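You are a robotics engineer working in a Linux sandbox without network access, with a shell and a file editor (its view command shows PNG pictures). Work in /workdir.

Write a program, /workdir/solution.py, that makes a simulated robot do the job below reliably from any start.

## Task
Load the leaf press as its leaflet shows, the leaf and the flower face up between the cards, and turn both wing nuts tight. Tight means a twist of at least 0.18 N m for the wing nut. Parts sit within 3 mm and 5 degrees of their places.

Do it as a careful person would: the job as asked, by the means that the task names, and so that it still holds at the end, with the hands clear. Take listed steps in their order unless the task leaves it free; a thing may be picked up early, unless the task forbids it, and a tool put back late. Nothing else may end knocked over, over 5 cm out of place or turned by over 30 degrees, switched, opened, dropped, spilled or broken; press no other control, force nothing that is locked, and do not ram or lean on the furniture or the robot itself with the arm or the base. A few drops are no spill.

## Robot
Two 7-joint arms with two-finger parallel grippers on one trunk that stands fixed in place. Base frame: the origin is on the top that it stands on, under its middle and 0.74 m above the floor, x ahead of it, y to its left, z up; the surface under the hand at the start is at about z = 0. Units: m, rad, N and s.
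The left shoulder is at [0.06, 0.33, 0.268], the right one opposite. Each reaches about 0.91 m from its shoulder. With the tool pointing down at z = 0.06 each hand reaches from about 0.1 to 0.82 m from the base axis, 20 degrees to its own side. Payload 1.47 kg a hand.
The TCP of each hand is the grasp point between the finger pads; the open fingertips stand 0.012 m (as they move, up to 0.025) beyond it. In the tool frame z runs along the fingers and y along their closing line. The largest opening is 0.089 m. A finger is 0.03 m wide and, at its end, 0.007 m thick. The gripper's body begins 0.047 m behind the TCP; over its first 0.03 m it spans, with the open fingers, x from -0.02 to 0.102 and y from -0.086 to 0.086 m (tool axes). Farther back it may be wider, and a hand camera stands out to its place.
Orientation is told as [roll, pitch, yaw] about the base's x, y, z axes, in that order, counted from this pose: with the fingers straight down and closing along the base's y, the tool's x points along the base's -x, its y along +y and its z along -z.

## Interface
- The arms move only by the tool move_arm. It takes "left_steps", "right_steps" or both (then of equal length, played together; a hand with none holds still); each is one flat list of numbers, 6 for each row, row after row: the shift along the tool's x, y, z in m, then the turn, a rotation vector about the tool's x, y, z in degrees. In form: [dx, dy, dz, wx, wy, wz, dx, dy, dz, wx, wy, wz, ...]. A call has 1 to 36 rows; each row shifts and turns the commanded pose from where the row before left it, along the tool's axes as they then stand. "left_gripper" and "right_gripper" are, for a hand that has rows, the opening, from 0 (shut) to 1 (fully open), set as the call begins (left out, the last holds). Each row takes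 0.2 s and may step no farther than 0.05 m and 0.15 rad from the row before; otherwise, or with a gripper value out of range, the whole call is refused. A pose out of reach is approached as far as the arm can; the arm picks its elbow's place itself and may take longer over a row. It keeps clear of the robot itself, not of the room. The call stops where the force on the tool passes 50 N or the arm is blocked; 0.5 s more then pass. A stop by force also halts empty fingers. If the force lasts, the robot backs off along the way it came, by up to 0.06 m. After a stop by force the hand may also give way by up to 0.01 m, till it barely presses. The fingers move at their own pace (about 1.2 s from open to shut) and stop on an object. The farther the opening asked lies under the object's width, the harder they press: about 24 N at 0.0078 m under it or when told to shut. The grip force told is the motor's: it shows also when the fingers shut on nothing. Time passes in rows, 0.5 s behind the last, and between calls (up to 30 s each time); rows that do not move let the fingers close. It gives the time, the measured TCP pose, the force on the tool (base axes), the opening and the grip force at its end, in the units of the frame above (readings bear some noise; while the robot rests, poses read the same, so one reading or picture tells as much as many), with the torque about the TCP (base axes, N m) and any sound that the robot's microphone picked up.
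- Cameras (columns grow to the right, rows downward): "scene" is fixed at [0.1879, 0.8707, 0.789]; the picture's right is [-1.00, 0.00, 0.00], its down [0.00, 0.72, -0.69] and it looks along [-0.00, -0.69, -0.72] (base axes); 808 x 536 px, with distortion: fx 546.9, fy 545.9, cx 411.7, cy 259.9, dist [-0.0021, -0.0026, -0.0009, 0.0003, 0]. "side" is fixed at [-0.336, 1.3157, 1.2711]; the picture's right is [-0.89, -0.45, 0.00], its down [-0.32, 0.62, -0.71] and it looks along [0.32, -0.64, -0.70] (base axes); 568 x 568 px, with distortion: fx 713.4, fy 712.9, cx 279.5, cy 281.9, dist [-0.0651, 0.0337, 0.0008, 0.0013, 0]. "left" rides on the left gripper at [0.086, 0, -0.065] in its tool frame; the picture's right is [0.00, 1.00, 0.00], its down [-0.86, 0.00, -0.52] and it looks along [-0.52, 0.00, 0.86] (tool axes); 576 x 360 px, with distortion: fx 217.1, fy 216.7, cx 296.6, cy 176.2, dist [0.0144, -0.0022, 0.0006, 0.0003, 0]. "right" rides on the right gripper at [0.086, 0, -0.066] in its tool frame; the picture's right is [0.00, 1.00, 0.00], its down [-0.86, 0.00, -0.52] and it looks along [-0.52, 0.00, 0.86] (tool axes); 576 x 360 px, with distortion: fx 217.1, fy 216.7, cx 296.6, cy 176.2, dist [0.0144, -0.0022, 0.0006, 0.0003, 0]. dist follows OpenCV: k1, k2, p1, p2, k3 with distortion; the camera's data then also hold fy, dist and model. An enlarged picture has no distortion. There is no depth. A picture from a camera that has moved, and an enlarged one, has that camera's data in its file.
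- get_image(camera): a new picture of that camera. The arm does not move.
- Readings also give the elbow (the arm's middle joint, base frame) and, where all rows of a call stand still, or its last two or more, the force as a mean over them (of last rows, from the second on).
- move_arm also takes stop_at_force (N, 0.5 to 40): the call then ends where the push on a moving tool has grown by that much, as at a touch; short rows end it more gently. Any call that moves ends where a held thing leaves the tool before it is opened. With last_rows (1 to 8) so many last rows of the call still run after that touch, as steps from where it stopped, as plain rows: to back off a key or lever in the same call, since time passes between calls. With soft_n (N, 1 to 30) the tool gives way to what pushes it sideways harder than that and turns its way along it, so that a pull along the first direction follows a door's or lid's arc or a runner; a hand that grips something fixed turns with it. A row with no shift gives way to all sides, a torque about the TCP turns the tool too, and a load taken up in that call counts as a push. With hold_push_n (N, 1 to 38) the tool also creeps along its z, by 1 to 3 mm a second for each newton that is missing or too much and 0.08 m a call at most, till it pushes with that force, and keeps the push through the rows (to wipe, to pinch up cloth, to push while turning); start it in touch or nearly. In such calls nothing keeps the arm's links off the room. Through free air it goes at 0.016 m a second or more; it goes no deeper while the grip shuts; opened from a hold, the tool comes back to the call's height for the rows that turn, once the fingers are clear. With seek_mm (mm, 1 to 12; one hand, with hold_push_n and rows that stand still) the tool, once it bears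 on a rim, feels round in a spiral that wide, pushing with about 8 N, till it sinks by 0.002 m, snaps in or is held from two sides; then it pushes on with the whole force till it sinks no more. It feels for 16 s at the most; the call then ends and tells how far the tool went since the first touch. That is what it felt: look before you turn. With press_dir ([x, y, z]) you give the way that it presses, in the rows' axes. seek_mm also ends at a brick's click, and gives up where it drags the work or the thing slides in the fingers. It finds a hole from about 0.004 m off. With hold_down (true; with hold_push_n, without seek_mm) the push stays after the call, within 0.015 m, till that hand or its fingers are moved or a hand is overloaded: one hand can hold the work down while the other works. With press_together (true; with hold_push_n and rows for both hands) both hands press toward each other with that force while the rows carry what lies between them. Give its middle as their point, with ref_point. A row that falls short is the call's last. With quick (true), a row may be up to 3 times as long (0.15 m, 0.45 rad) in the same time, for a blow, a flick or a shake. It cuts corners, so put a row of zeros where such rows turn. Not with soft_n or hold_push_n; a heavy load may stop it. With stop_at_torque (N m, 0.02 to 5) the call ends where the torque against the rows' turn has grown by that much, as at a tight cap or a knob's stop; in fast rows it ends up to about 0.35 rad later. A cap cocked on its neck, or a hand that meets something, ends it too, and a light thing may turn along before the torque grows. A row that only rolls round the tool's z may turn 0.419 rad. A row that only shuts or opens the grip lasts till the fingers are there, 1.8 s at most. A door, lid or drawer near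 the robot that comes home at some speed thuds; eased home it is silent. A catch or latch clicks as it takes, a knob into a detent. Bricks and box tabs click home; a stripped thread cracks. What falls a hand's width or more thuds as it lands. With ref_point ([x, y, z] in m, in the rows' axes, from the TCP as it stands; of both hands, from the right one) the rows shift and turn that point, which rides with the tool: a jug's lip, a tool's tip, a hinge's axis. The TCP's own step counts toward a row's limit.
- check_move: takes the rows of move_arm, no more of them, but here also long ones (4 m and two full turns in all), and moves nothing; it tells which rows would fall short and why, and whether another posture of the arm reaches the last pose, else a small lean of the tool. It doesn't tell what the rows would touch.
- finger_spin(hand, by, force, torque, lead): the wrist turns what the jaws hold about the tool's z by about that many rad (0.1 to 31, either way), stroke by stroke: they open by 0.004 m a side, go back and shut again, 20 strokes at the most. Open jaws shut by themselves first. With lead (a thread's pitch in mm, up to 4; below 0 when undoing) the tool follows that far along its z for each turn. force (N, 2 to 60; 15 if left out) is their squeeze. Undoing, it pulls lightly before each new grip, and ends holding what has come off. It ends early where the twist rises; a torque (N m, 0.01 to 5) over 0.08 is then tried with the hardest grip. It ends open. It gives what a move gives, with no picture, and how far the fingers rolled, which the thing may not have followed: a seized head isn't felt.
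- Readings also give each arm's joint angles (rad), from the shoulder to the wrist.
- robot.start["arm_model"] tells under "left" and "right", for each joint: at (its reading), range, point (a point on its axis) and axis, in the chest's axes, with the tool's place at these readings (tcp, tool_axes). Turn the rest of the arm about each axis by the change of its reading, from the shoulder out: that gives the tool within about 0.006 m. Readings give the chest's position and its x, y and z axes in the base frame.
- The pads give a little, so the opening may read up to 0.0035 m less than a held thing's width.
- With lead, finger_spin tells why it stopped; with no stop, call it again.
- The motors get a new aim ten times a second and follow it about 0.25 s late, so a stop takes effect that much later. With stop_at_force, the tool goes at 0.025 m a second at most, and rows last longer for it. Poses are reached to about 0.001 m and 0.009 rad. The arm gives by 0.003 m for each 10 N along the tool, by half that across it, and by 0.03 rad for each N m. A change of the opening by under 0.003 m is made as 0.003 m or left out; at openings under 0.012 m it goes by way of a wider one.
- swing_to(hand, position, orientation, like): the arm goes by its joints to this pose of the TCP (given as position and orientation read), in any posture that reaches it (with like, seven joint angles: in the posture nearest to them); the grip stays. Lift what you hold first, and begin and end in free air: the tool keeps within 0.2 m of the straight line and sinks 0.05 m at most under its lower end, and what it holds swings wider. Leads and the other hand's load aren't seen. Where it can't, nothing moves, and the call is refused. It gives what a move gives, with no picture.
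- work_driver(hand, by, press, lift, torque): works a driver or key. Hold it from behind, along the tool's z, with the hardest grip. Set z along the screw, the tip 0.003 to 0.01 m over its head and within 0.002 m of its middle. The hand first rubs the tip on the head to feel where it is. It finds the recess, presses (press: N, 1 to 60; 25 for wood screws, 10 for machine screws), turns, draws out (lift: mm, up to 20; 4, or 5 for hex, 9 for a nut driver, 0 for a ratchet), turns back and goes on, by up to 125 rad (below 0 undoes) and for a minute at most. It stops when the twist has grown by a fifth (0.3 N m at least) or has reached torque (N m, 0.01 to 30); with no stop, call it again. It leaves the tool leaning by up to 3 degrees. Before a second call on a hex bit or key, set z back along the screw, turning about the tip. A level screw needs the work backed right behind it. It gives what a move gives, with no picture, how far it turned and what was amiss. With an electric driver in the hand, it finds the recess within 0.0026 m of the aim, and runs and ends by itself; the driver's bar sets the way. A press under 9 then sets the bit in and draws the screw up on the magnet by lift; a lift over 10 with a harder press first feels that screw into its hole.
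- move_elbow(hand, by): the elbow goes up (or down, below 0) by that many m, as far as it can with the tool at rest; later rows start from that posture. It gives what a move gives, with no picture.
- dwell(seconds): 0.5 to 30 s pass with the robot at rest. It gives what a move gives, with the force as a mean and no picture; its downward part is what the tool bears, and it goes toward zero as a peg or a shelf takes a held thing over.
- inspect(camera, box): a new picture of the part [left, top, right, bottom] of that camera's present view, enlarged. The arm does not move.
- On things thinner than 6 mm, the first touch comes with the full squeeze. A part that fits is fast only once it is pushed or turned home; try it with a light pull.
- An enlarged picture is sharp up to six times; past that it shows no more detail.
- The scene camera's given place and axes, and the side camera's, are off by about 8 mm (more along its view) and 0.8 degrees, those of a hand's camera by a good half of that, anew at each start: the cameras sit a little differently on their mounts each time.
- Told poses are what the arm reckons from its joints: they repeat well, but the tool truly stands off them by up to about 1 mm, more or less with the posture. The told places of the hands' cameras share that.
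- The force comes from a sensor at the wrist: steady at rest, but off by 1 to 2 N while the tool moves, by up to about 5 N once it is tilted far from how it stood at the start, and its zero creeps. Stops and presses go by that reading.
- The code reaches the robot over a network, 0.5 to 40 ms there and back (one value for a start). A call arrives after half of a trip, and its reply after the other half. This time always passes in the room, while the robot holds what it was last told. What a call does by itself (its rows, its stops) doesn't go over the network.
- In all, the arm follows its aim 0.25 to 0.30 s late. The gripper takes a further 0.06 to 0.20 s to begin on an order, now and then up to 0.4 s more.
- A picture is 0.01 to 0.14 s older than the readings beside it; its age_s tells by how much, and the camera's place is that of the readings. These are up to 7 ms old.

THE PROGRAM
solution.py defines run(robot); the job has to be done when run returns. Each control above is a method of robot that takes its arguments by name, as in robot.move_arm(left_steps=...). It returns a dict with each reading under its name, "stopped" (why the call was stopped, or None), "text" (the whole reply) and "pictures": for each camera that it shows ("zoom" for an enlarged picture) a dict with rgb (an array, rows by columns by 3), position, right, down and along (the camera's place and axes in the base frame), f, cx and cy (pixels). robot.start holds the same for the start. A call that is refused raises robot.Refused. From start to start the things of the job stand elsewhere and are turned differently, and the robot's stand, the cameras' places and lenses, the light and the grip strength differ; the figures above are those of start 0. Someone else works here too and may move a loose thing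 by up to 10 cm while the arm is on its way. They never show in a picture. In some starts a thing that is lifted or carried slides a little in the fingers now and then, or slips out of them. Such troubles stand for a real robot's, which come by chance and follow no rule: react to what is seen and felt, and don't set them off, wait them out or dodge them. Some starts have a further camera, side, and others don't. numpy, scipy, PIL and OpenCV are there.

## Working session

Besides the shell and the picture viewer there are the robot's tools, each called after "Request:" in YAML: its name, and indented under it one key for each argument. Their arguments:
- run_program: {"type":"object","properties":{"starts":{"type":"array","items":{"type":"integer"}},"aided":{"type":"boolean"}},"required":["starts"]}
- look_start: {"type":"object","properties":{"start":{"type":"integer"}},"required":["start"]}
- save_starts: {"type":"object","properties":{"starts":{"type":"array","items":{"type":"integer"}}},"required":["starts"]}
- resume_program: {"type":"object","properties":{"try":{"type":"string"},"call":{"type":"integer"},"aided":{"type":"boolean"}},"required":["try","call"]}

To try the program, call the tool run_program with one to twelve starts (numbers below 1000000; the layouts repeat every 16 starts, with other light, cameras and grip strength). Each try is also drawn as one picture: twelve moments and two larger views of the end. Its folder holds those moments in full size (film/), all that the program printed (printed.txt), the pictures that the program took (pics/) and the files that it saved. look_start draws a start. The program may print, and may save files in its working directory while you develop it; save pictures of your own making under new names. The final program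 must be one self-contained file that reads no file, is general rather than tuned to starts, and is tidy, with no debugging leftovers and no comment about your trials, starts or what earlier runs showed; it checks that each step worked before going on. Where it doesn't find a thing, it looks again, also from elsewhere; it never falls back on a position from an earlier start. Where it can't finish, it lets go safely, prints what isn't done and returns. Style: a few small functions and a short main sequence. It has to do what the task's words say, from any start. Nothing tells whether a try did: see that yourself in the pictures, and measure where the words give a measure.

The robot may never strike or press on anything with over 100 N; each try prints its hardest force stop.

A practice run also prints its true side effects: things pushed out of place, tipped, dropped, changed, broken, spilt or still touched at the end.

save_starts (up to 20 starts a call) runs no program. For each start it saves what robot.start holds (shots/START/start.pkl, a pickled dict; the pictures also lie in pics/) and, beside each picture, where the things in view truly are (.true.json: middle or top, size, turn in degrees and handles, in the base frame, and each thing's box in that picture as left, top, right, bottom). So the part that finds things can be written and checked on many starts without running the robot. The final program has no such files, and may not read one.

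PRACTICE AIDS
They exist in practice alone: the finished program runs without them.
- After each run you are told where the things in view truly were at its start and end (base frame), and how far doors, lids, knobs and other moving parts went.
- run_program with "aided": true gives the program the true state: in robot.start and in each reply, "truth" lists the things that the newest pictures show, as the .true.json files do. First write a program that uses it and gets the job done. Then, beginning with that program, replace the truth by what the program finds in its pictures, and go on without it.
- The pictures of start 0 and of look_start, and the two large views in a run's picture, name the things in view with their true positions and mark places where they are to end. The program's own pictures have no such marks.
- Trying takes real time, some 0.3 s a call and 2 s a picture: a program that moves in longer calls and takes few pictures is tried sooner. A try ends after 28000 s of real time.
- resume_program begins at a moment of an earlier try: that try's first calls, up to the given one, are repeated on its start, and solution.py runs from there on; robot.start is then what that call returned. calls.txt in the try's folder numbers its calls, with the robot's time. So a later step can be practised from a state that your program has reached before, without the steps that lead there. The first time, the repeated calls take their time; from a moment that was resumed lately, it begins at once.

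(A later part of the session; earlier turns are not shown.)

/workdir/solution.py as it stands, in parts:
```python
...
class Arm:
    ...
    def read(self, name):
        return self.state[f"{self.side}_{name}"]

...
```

```bash
cd /workdir && cmp solution.py runs/061_start155/solution.py && cmp solution.py dev/sol_final_061.py && echo same; ls runs/061_start155 runs/061_start155/film; grep -nE 'open\(|pickle|truth|import os|TODO' solution.py; python - <<'EOF'
import numpy as np
# end truths of run 061: base (x, y, yaw), six layers (x, y, z, yaw), two nuts (x, y, z)
R={144:[(220,48,-26),[(221,48,32,-26),(220,48,21,-26),(220,48,25,-26),(221,48,28,-26),(220,48,18,-26),(220,49,40,154)],[(143,86,55),(298,11,55)]],
145:[(193,-92,-94),[(194,-92,32,-94),(193,-92,21,-94),(193,-93,25,-94),(194,-93,28,-94),(193,-92,18,85),(194,-93,40,86)],[(187,-178,55),(200,-7,55)]],
146:[(235,-169,-13),[(236,-169,32,-12),(236,-168,21,-12),(236,-168,25,-12),(236,-168,28,-12),(236,-168,18,-12),(236,-168,40,-12)],[(319,-187,55),(151,-150,55)]],
147:[(214,-94,-93),[(215,-94,32,87),(214,-94,21,-93),(215,-94,25,-93),(214,-93,28,-93),(214,-93,18,87),(214,-93,40,-93)],[(218,-8,55),(211,-180,55)]],
148:[(243,142,165),[(243,142,32,-14),(243,143,21,-14),(244,142,25,-15),(244,142,28,-14),(244,143,18,-15),(243,143,40,165)],[(326,121,55),(160,164,55)]],
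149:[(180,-179,155),[(179,-179,25,-25),(180,-180,21,-24),(180,-179,32,-25),(180,-180,28,-25),(180,-179,18,-25),(180,-179,40,-25)],[(258,-215,55),(102,-144,55)]],
150:[(229,53,-176),[(230,53,25,3),(230,53,21,4),(228,54,32,4),(229,53,28,4),(230,53,18,4),(229,53,40,-176)],[(143,48,55),(315,58,55)]],
151:[(249,-4,-102),[(249,-4,32,-102),(250,-4,21,78),(249,-4,25,-102),(250,-5,28,78),(250,-4,18,78),(249,-3,40,77)],[(267,80,55),(231,-88,55)]],
152:[(201,-44,42),[(201,-45,32,-138),(201,-44,21,42),(201,-44,25,-138),(201,-44,28,42),(201,-44,18,42),(202,-43,40,42)],[(265,13,55),(137,-102,55)]],
153:[(223,147,-17),[(223,147,32,-16),(223,148,21,-17),(223,148,25,-17),(223,147,28,-17),(224,147,18,-17),(222,148,40,164)],[(141,173,55),(305,122,55)]],
154:[(147,-134,-11),[(147,-134,32,-11),(147,-134,21,-11),(147,-134,25,-11),(147,-134,28,-11),(147,-134,18,-11),(146,-134,40,-11)],[(232,-150,55),(63,-119,55)]],
155:[(203,-72,102),[(204,-72,18,-78),(203,-72,21,-78),(203,-73,32,-78),(202,-72,28,-78),(204,-73,25,102),(203,-73,40,102)],[(221,-157,55),(185,12,55)]]}
for s,(b,L,N) in R.items():
    L=np.array(L); b=np.array(b); u=86*np.array([np.cos(np.radians(b[2])),np.sin(np.radians(b[2]))])
    print(s,'layers off %.1f mm, %d deg'%(np.hypot(*(L[:,:2]-b[:2]).T).max(),abs((L[:,3]-b[2]+90)%180-90).max()),'z',sorted(L[:,2].tolist()),'leaf/flower z',L[1,2],L[3,2],
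          'nuts off %.1f mm'%max(min(np.hypot(*(np.array(n[:2])-b[:2]-e*u)) for e in(1,-1)) for n in N))
EOF
```

```text
same
runs/061_start155:
calls.txt
film
film.png
pics
printed.txt
solution.py

runs/061_start155/film:
00_0s.png
01_66s.png
02_131s.png
03_244s.png
04_389s.png
05_598s.png
06_865s.png
07_1069s.png
08_1323s.png
09_1719s.png
10_2121s.png
11_2507s.png
144 layers off 1.0 mm, 0 deg z [18, 21, 25, 28, 32, 40] leaf/flower z 21 28 nuts off 1.0 mm
145 layers off 1.4 mm, 1 deg z [18, 21, 25, 28, 32, 40] leaf/flower z 21 28 nuts off 1.3 mm
146 layers off 1.4 mm, 1 deg z [18, 21, 25, 28, 32, 40] leaf/flower z 21 28 nuts off 1.4 mm
147 layers off 1.0 mm, 0 deg z [18, 21, 25, 28, 32, 40] leaf/flower z 21 28 nuts off 1.5 mm
148 layers off 1.4 mm, 1 deg z [18, 21, 25, 28, 32, 40] leaf/flower z 21 28 nuts off 1.3 mm
149 layers off 1.0 mm, 1 deg z [18, 21, 25, 28, 32, 40] leaf/flower z 21 28 nuts off 1.3 mm
150 layers off 1.4 mm, 1 deg z [18, 21, 25, 28, 32, 40] leaf/flower z 21 28 nuts off 1.0 mm
151 layers off 1.4 mm, 1 deg z [18, 21, 25, 28, 32, 40] leaf/flower z 21 28 nuts off 0.2 mm
152 layers off 1.4 mm, 0 deg z [18, 21, 25, 28, 32, 40] leaf/flower z 21 28 nuts off 0.6 mm
153 layers off 1.4 mm, 1 deg z [18, 21, 25, 28, 32, 40] leaf/flower z 21 28 nuts off 0.9 mm
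154 layers off 1.0 mm, 0 deg z [18, 21, 25, 28, 32, 40] leaf/flower z 21 28 nuts off 1.5 mm
155 layers off 1.4 mm, 0 deg z [18, 21, 25, 28, 32, 40] leaf/flower z 21 28 nuts off 0.9 mm
```

View /workdir/runs/061_start155/film.png

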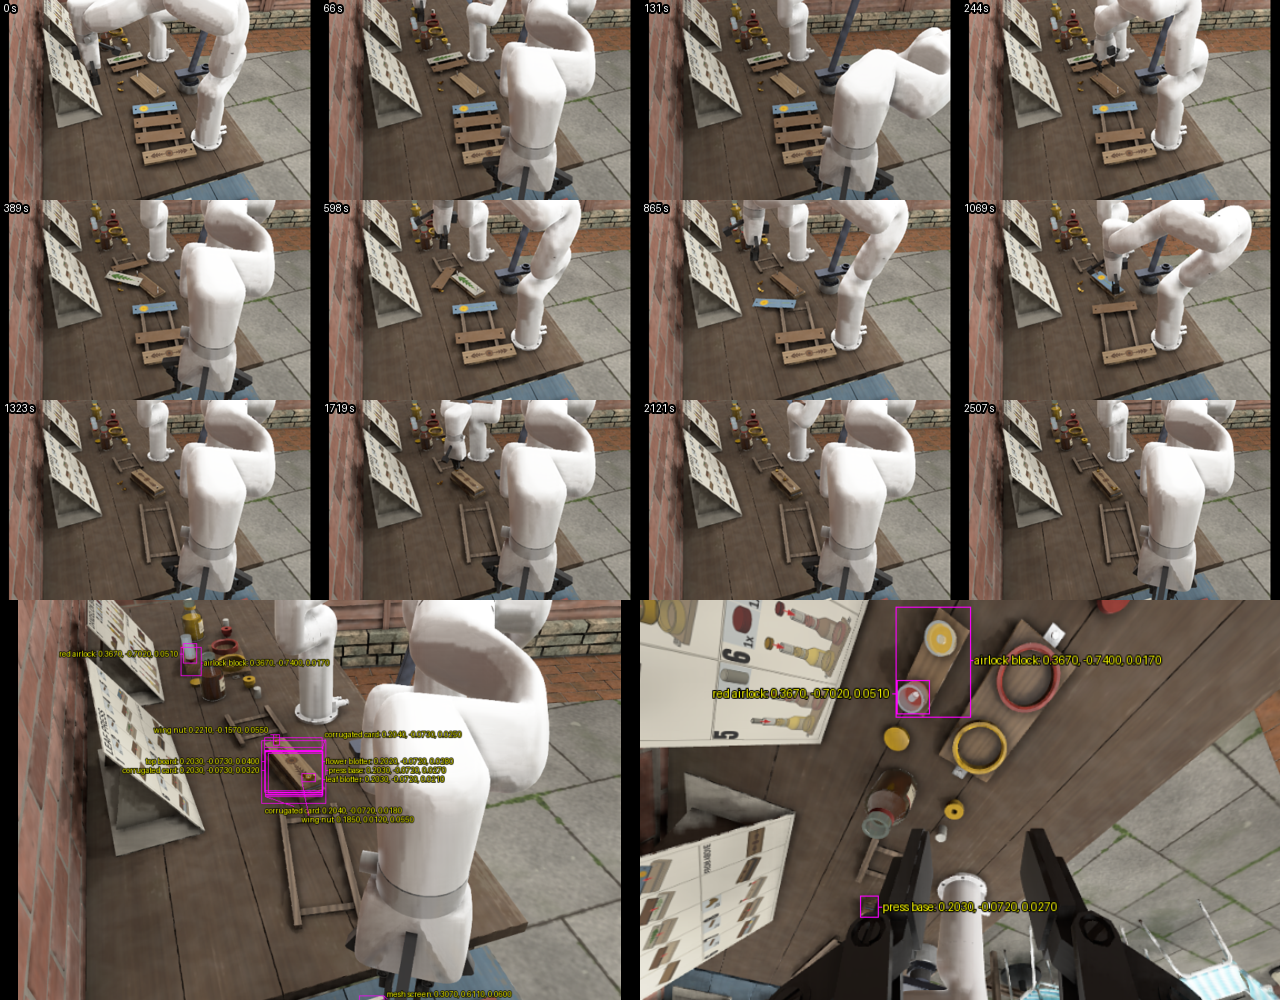

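View /workdir/runs/061_start154/film.png

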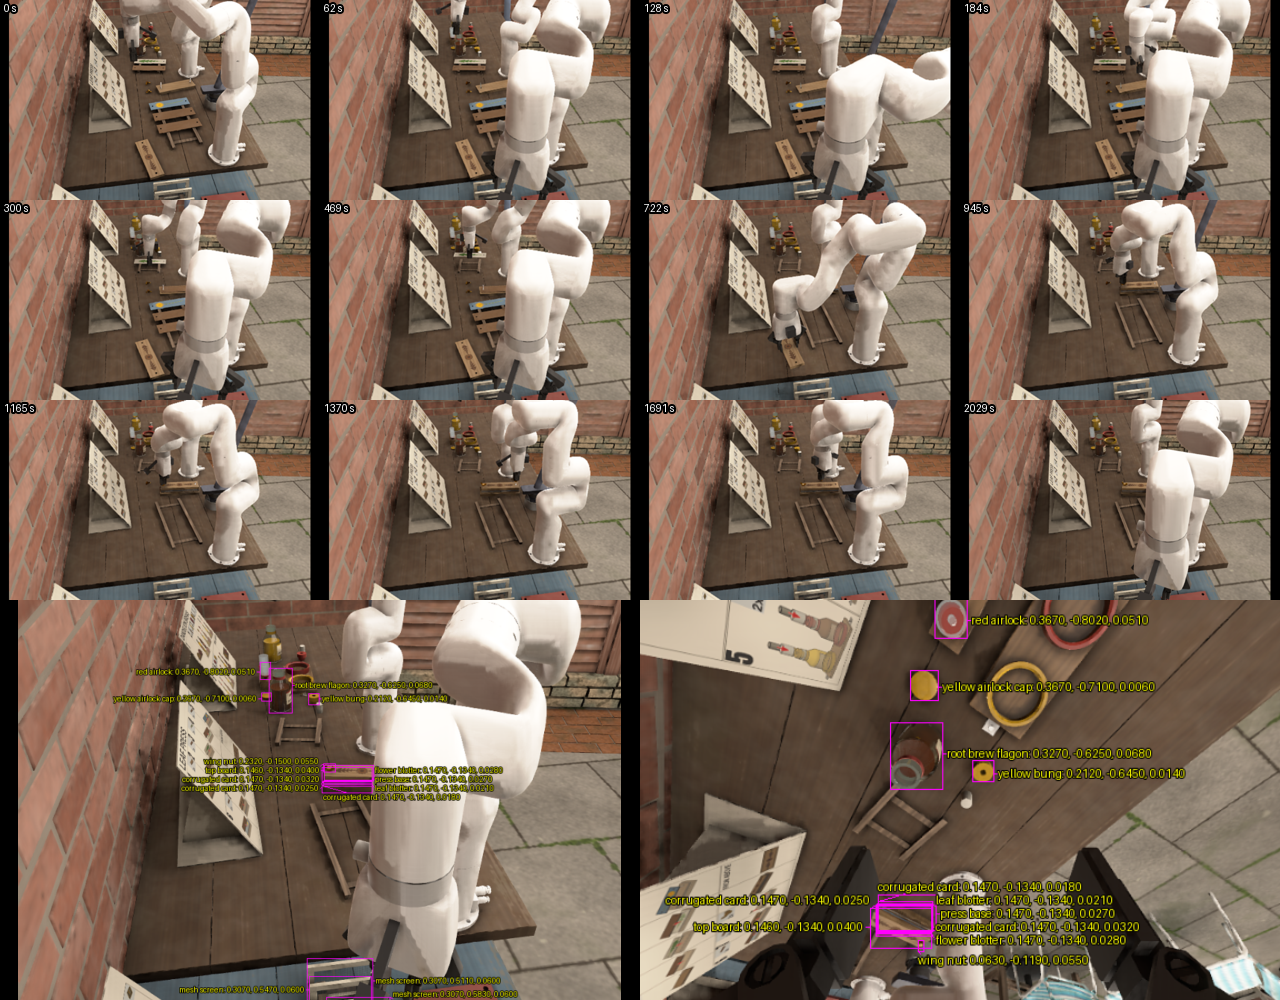

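Request:
run_program:
  starts: [156,157,158,159]
  aided: false

```text
start 156: the program ran to its end; ended at 1646 s after 1143 calls; force stops 0; side effects: none; picture: runs/062_start156/film.png
truly, at the start (base frame, m): press base middle [0.095, -0.178, 0.027], turned 148.0 degrees; corrugated card middle [0.3, 0.05, 0.016], turned -2.0 degrees; leaf blotter middle [0.229, -0.472, 0.016], turned -14.0 degrees; corrugated card middle [0.303, 0.136, 0.016], turned -2.0 degrees; flower blotter middle [0.296, -0.036, 0.016], turned -2.0 degrees; corrugated card middle [0.251, -0.389, 0.016], turned -14.0 degrees; top board middle [0.197, 0.27, 0.006], turned 60.0 degrees; wing nut middle [0.374, -0.173, 0.007], turned 145.0 degrees; wing nut middle [0.354, -0.297, 0.007], turned -96.0 degrees; root brew flagon middle [0.327, -0.625, 0.068], turned -90.0 degrees; short slatted rest middle [0.24, -0.43, 0.007], turned -104.0 degrees; leaf press leaflet middle [0.546, -0.193, 0.133], turned -85.0 degrees; long slatted rest middle [0.302, 0.093, 0.007], turned -92.0 degrees; airlock bell middle [0.202, -0.575, 0.016], turned -90.0 degrees; yellow airlock cap middle [0.367, -0.71, 0.006], turned -90.0 degrees; yellow bung middle [0.212, -0.645, 0.014], turned -90.0 degrees
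truly, at the end (base frame, m): press base middle [0.19, -0.14, 0.027], turned 151.0 degrees; corrugated card middle [0.189, -0.14, 0.032], turned -29.0 degrees; leaf blotter middle [0.191, -0.14, 0.021], turned -29.0 degrees; corrugated card middle [0.19, -0.14, 0.018], turned -29.0 degrees; flower blotter middle [0.19, -0.139, 0.028], turned -29.0 degrees; corrugated card middle [0.189, -0.139, 0.025], turned -29.0 degrees; top board middle [0.19, -0.14, 0.04], turned -29.0 degrees; wing nut middle [0.265, -0.182, 0.055], turned -31.0 degrees; wing nut middle [0.115, -0.098, 0.055], turned 129.0 degrees; mesh screen middle [0.307, 0.619, 0.06], turned 0.0 degrees; red airlock middle [0.367, -0.802, 0.051], turned -90.0 degrees; root brew flagon middle [0.327, -0.625, 0.068], turned -90.0 degrees; mesh screen middle [0.307, 0.583, 0.06], turned 0.0 degrees; mesh screen middle [0.307, 0.547, 0.06], turned 0.0 degrees; yellow bung middle [0.212, -0.645, 0.014], turned -90.0 degrees; yellow airlock cap middle [0.367, -0.71, 0.006], turned -90.0 degrees

start 157: the program ran to its end; ended at 1862 s after 1190 calls; force stops 0; side effects: none; picture: runs/062_start157/film.png
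truly, at the start (base frame, m): press base middle [0.191, -0.161, 0.027], turned -179.0 degrees; corrugated card middle [0.207, 0.047, 0.016], turned -18.0 degrees; leaf blotter middle [0.276, -0.369, 0.016], turned -2.0 degrees; corrugated card middle [0.234, 0.129, 0.016], turned -18.0 degrees; flower blotter middle [0.179, -0.035, 0.016], turned -18.0 degrees; corrugated card middle [0.279, -0.283, 0.016], turned -2.0 degrees; top board middle [0.335, 0.349, 0.006], turned 169.0 degrees; wing nut middle [0.403, -0.029, 0.007], turned -169.0 degrees; wing nut middle [0.333, -0.17, 0.007], turned -40.0 degrees; root brew flagon middle [0.377, -0.575, 0.068], turned -90.0 degrees; short slatted rest middle [0.277, -0.326, 0.007], turned -92.0 degrees; leaf press leaflet middle [0.579, -0.136, 0.133], turned -85.0 degrees; airlock bell middle [0.252, -0.525, 0.016], turned -90.0 degrees; long slatted rest middle [0.22, 0.088, 0.007], turned -108.0 degrees; yellow bung middle [0.262, -0.595, 0.014], turned -90.0 degrees; yellow airlock cap middle [0.417, -0.66, 0.006], turned -90.0 degrees
truly, at the end (base frame, m): press base middle [0.159, -0.136, 0.027], turned 157.0 degrees; corrugated card middle [0.159, -0.135, 0.032], turned 156.0 degrees; leaf blotter middle [0.16, -0.135, 0.021], turned -23.0 degrees; corrugated card middle [0.159, -0.136, 0.018], turned -24.0 degrees; flower blotter middle [0.158, -0.135, 0.028], turned -23.0 degrees; corrugated card middle [0.158, -0.135, 0.025], turned -23.0 degrees; top board middle [0.16, -0.137, 0.04], turned 157.0 degrees; wing nut middle [0.238, -0.17, 0.055], turned 54.0 degrees; wing nut middle [0.08, -0.102, 0.055], turned -55.0 degrees; mesh screen middle [0.357, 0.597, 0.06], turned 0.0 degrees; red airlock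 middle [0.417, -0.752, 0.051], turned -90.0 degrees; mesh screen middle [0.357, 0.561, 0.06], turned 0.0 degrees; root brew flagon middle [0.377, -0.575, 0.068], turned -90.0 degrees; yellow bung middle [0.262, -0.595, 0.014], turned -90.0 degrees; screen stand middle [0.357, 0.615, 0.018], turned -90.0 degrees; airlock block middle [0.417, -0.79, 0.017], turned -90.0 degrees
layer 5 (card): the right arm stopped short (the held thing left the tool); looking again
layer 5 (card): the fingers did not close on the part; looking again
wing nut 1: the left arm stopped short (out of reach); looking again

start 158: the program ran to its end; ended at 1642 s after 1038 calls; force stops 0; side effects: none; picture: runs/062_start158/film.png
truly, at the start (base frame, m): press base middle [0.272, 0.047, 0.027], turned -92.0 degrees; corrugated card middle [0.339, 0.314, 0.016], turned 0.0 degrees; leaf blotter middle [0.221, -0.212, 0.016], turned -11.0 degrees; corrugated card middle [0.34, 0.4, 0.016], turned 0.0 degrees; flower blotter middle [0.339, 0.228, 0.016], turned 0.0 degrees; corrugated card middle [0.237, -0.127, 0.016], turned -11.0 degrees; top board middle [0.403, 0.533, 0.019], turned -125.0 degrees; wing nut middle [0.355, 0.117, 0.007], turned -133.0 degrees; wing nut middle [0.383, 0.0, 0.007], turned 137.0 degrees; leaf press leaflet middle [0.587, 0.146, 0.133], turned -80.0 degrees; long slatted rest middle [0.339, 0.357, 0.007], turned -90.0 degrees; short slatted rest middle [0.229, -0.17, 0.007], turned -101.0 degrees; root brew flagon middle [0.377, -0.375, 0.068], turned -90.0 degrees
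truly, at the end (base frame, m): press base middle [0.268, 0.049, 0.027], turned -97.0 degrees; corrugated card middle [0.268, 0.048, 0.025], turned -97.0 degrees; leaf blotter middle [0.269, 0.049, 0.021], turned 83.0 degrees; corrugated card middle [0.268, 0.05, 0.032], turned -97.0 degrees; flower blotter middle [0.268, 0.049, 0.028], turned 83.0 degrees; corrugated card middle [0.268, 0.048, 0.018], turned 83.0 degrees; top board middle [0.268, 0.049, 0.04], turned 83.0 degrees; wing nut middle [0.278, 0.134, 0.055], turned 172.0 degrees; wing nut middle [0.258, -0.037, 0.055], turned 85.0 degrees; mesh screen middle [0.357, 0.761, 0.06], turned 0.0 degrees; mesh screen middle [0.357, 0.797, 0.06], turned 0.0 degrees; mesh screen middle [0.357, 0.833, 0.06], turned 0.0 degrees; flower brew flagon middle [0.377, -0.805, 0.068], turned -90.0 degrees; mesh screen middle [0.357, 0.869, 0.06], turned 0.0 degrees; screen stand middle [0.357, 0.815, 0.018], turned -90.0 degrees; red airlock middle [0.417, -0.552, 0.051], turned -90.0 degrees
layer 2 (leaf): the right arm does not get that far; looking again

start 159: the program ran to its end; ended at 1832 s after 1194 calls; force stops 0; side effects: none; picture: runs/062_start159/film.png
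truly, at the start (base frame, m): press base middle [0.182, 0.016, 0.027], turned -173.0 degrees; corrugated card middle [0.336, 0.304, 0.016], turned -3.0 degrees; leaf blotter middle [0.233, -0.215, 0.016], turned -6.0 degrees; corrugated card middle [0.34, 0.39, 0.016], turned -3.0 degrees; flower blotter middle [0.333, 0.218, 0.016], turned -3.0 degrees; corrugated card middle [0.241, -0.13, 0.016], turned -6.0 degrees; top board middle [0.319, 0.539, 0.014], turned 144.0 degrees; wing nut middle [0.409, 0.12, 0.009], turned -129.0 degrees; wing nut middle [0.276, 0.13, 0.007], turned -77.0 degrees; leaf press leaflet middle [0.612, 0.117, 0.133], turned -93.0 degrees; long slatted rest middle [0.338, 0.347, 0.007], turned -93.0 degrees; mesh screen middle [0.357, 0.761, 0.06], turned 0.0 degrees; mesh screen middle [0.357, 0.797, 0.06], turned 0.0 degrees; short slatted rest middle [0.237, -0.172, 0.007], turned -96.0 degrees; mesh screen middle [0.357, 0.833, 0.06], turned 0.0 degrees; screen stand middle [0.357, 0.815, 0.018], turned -90.0 degrees
truly, at the end (base frame, m): press base middle [0.204, 0.005, 0.027], turned 162.0 degrees; corrugated card middle [0.204, 0.005, 0.032], turned -17.0 degrees; leaf blotter middle [0.205, 0.005, 0.021], turned -18.0 degrees; corrugated card middle [0.204, 0.004, 0.018], turned -18.0 degrees; flower blotter middle [0.204, 0.005, 0.028], turned -18.0 degrees; corrugated card middle [0.204, 0.004, 0.025], turned -18.0 degrees; top board middle [0.205, 0.005, 0.04], turned 162.0 degrees; wing nut middle [0.122, 0.031, 0.055], turned -41.0 degrees; wing nut middle [0.286, -0.021, 0.055], turned 95.0 degrees; mesh screen middle [0.357, 0.761, 0.06], turned 0.0 degrees; mesh screen middle [0.357, 0.797, 0.06], turned 0.0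 degrees; mesh screen middle [0.357, 0.833, 0.06], turned 0.0 degrees; flower brew flagon middle [0.377, -0.805, 0.068], turned -90.0 degrees; mesh screen middle [0.357, 0.869, 0.06], turned 0.0 degrees; screen stand middle [0.357, 0.815, 0.018], turned -90.0 degrees; red airlock middle [0.417, -0.552, 0.051], turned -90.0 degrees
making room: the right arm stopped short (the held thing left the tool); looking again
layer 5 (card): the left arm stopped short (the held thing left the tool); looking again
layer 6 (board): the left arm stopped short (the held thing left the tool); looking again
```

```bash
cd /workdir && cmp solution.py runs/062_start159/solution.py && echo same; python - <<'EOF'
import numpy as np, glob, re
from PIL import Image
R={156:[(190,-140,151),[(189,-140,32,-29),(191,-140,21,-29),(190,-140,18,-29),(190,-139,28,-29),(189,-139,25,-29),(190,-140,40,-29)],[(265,-182),(115,-98)]],
157:[(159,-136,157),[(159,-135,32,156),(160,-135,21,-23),(159,-136,18,-24),(158,-135,28,-23),(158,-135,25,-23),(160,-137,40,157)],[(238,-170),(80,-102)]],
158:[(268,49,-97),[(268,48,25,-97),(269,49,21,83),(268,50,32,-97),(268,49,28,83),(268,48,18,83),(268,49,40,83)],[(278,134),(258,-37)]],
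159:[(204,5,162),[(204,5,32,-17),(205,5,21,-18),(204,4,18,-18),(204,5,28,-18),(204,4,25,-18),(205,5,40,162)],[(122,31),(286,-21)]]}
for s,(b,L,N) in R.items():
    L=np.array(L); b=np.array(b); u=86*np.array([np.cos(np.radians(b[2])),np.sin(np.radians(b[2]))])
    print(s,'layers off %.1f mm, %d deg'%(np.hypot(*(L[:,:2]-b[:2]).T).max(),abs((L[:,3]-b[2]+90)%180-90).max()),sorted(L[:,2].tolist()),
          'nuts off %.1f mm'%max(min(np.hypot(*(np.array(n)-b[:2]-e*u)) for e in(1,-1)) for n in N))
T={d[-3:]:open(d+'/printed.txt').read() for d in sorted(glob.glob('runs/06[12]_*'))}
print('slips',{k:t.count('left the tool') for k,t in T.items() if 'left the tool' in t})
print('other',{k:[l for l in t.splitlines() if l and 'left the tool' not in l] for k,t in T.items() if any(l and 'left the tool' not in l for l in t.splitlines())})
print('not done',[k for k,t in T.items() if 'Not done' in t])
EOF
```

```text
same
156 layers off 1.4 mm, 0 deg [18, 21, 25, 28, 32, 40] nuts off 0.4 mm
157 layers off 1.4 mm, 1 deg [18, 21, 25, 28, 32, 40] nuts off 0.4 mm
158 layers off 1.0 mm, 0 deg [18, 21, 25, 28, 32, 40] nuts off 0.8 mm
159 layers off 1.0 mm, 1 deg [18, 21, 25, 28, 32, 40] nuts off 0.6 mm
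slips {'147': 1, '149': 1, '153': 1, '155': 6, '157': 1, '159': 3}
other {'144': ['wing nut 2: the fingers did not close on the part; looking again'], '149': ['layer 6 (board): the left arm stopped short (out of reach); looking again', 'layer 6 (board): the left arm stopped short (out of reach); looking again', 'wing nut 1: the left arm stopped short (out of reach); looking again', 'wing nut 2: the fingers did not close on the part; looking again'], '154': ['layer 2 (leaf): the leaf does not go over the studs; looking again', 'wing nut 2: the nut does not sit on the stud; looking again', 'wing nut 2: the nut does not sit on the stud; looking again'], '157': ['layer 5 (card): the fingers did not close on the part; looking again', 'wing nut 1: the left arm stopped short (out of reach); looking again'], '158': ['layer 2 (leaf): the right arm does not get that far; looking again']}
not done []
```

View /workdir/runs/062_start156/film.png

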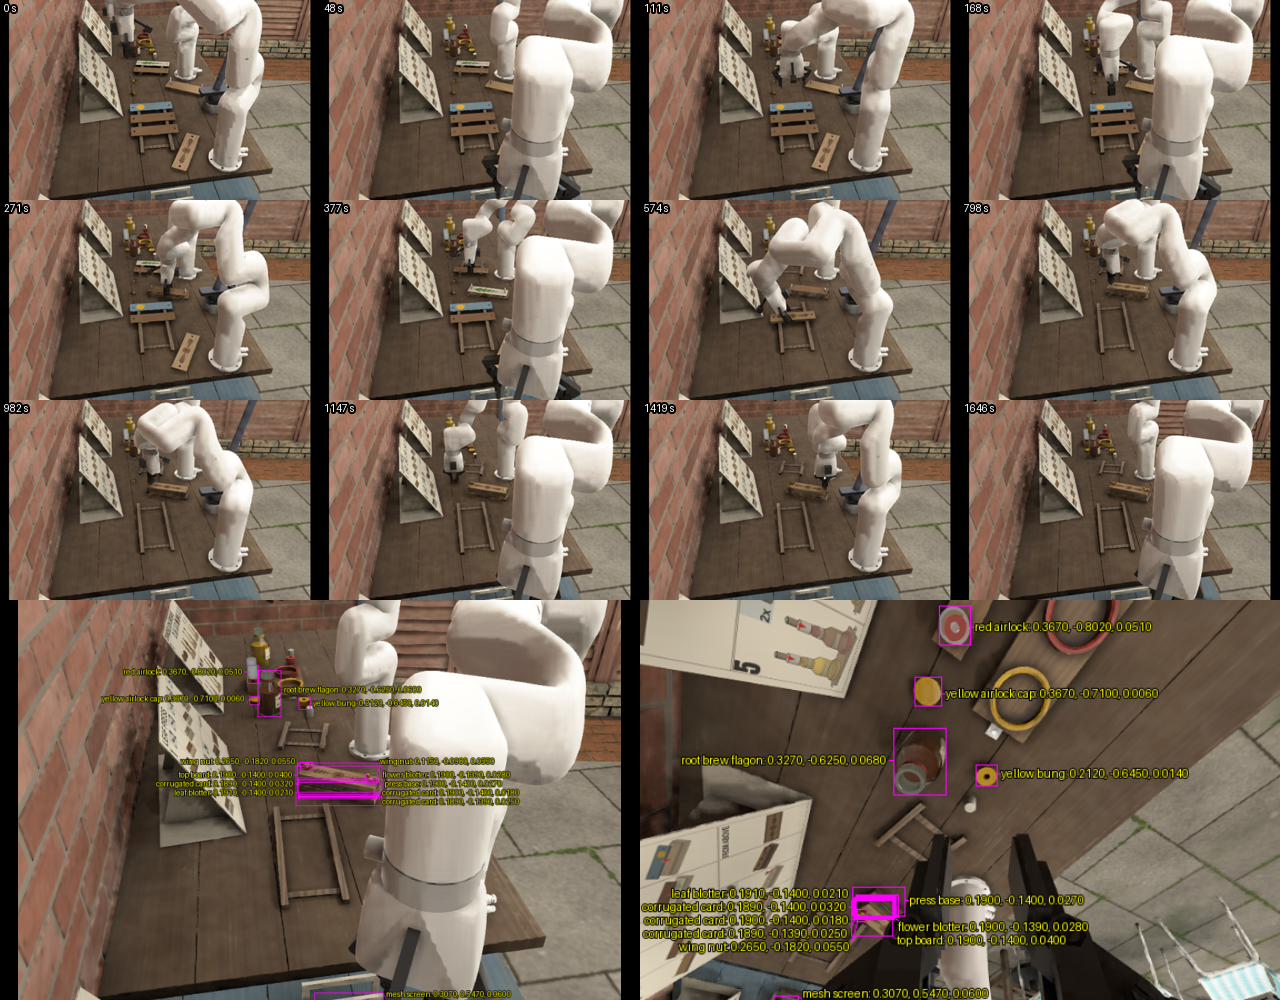

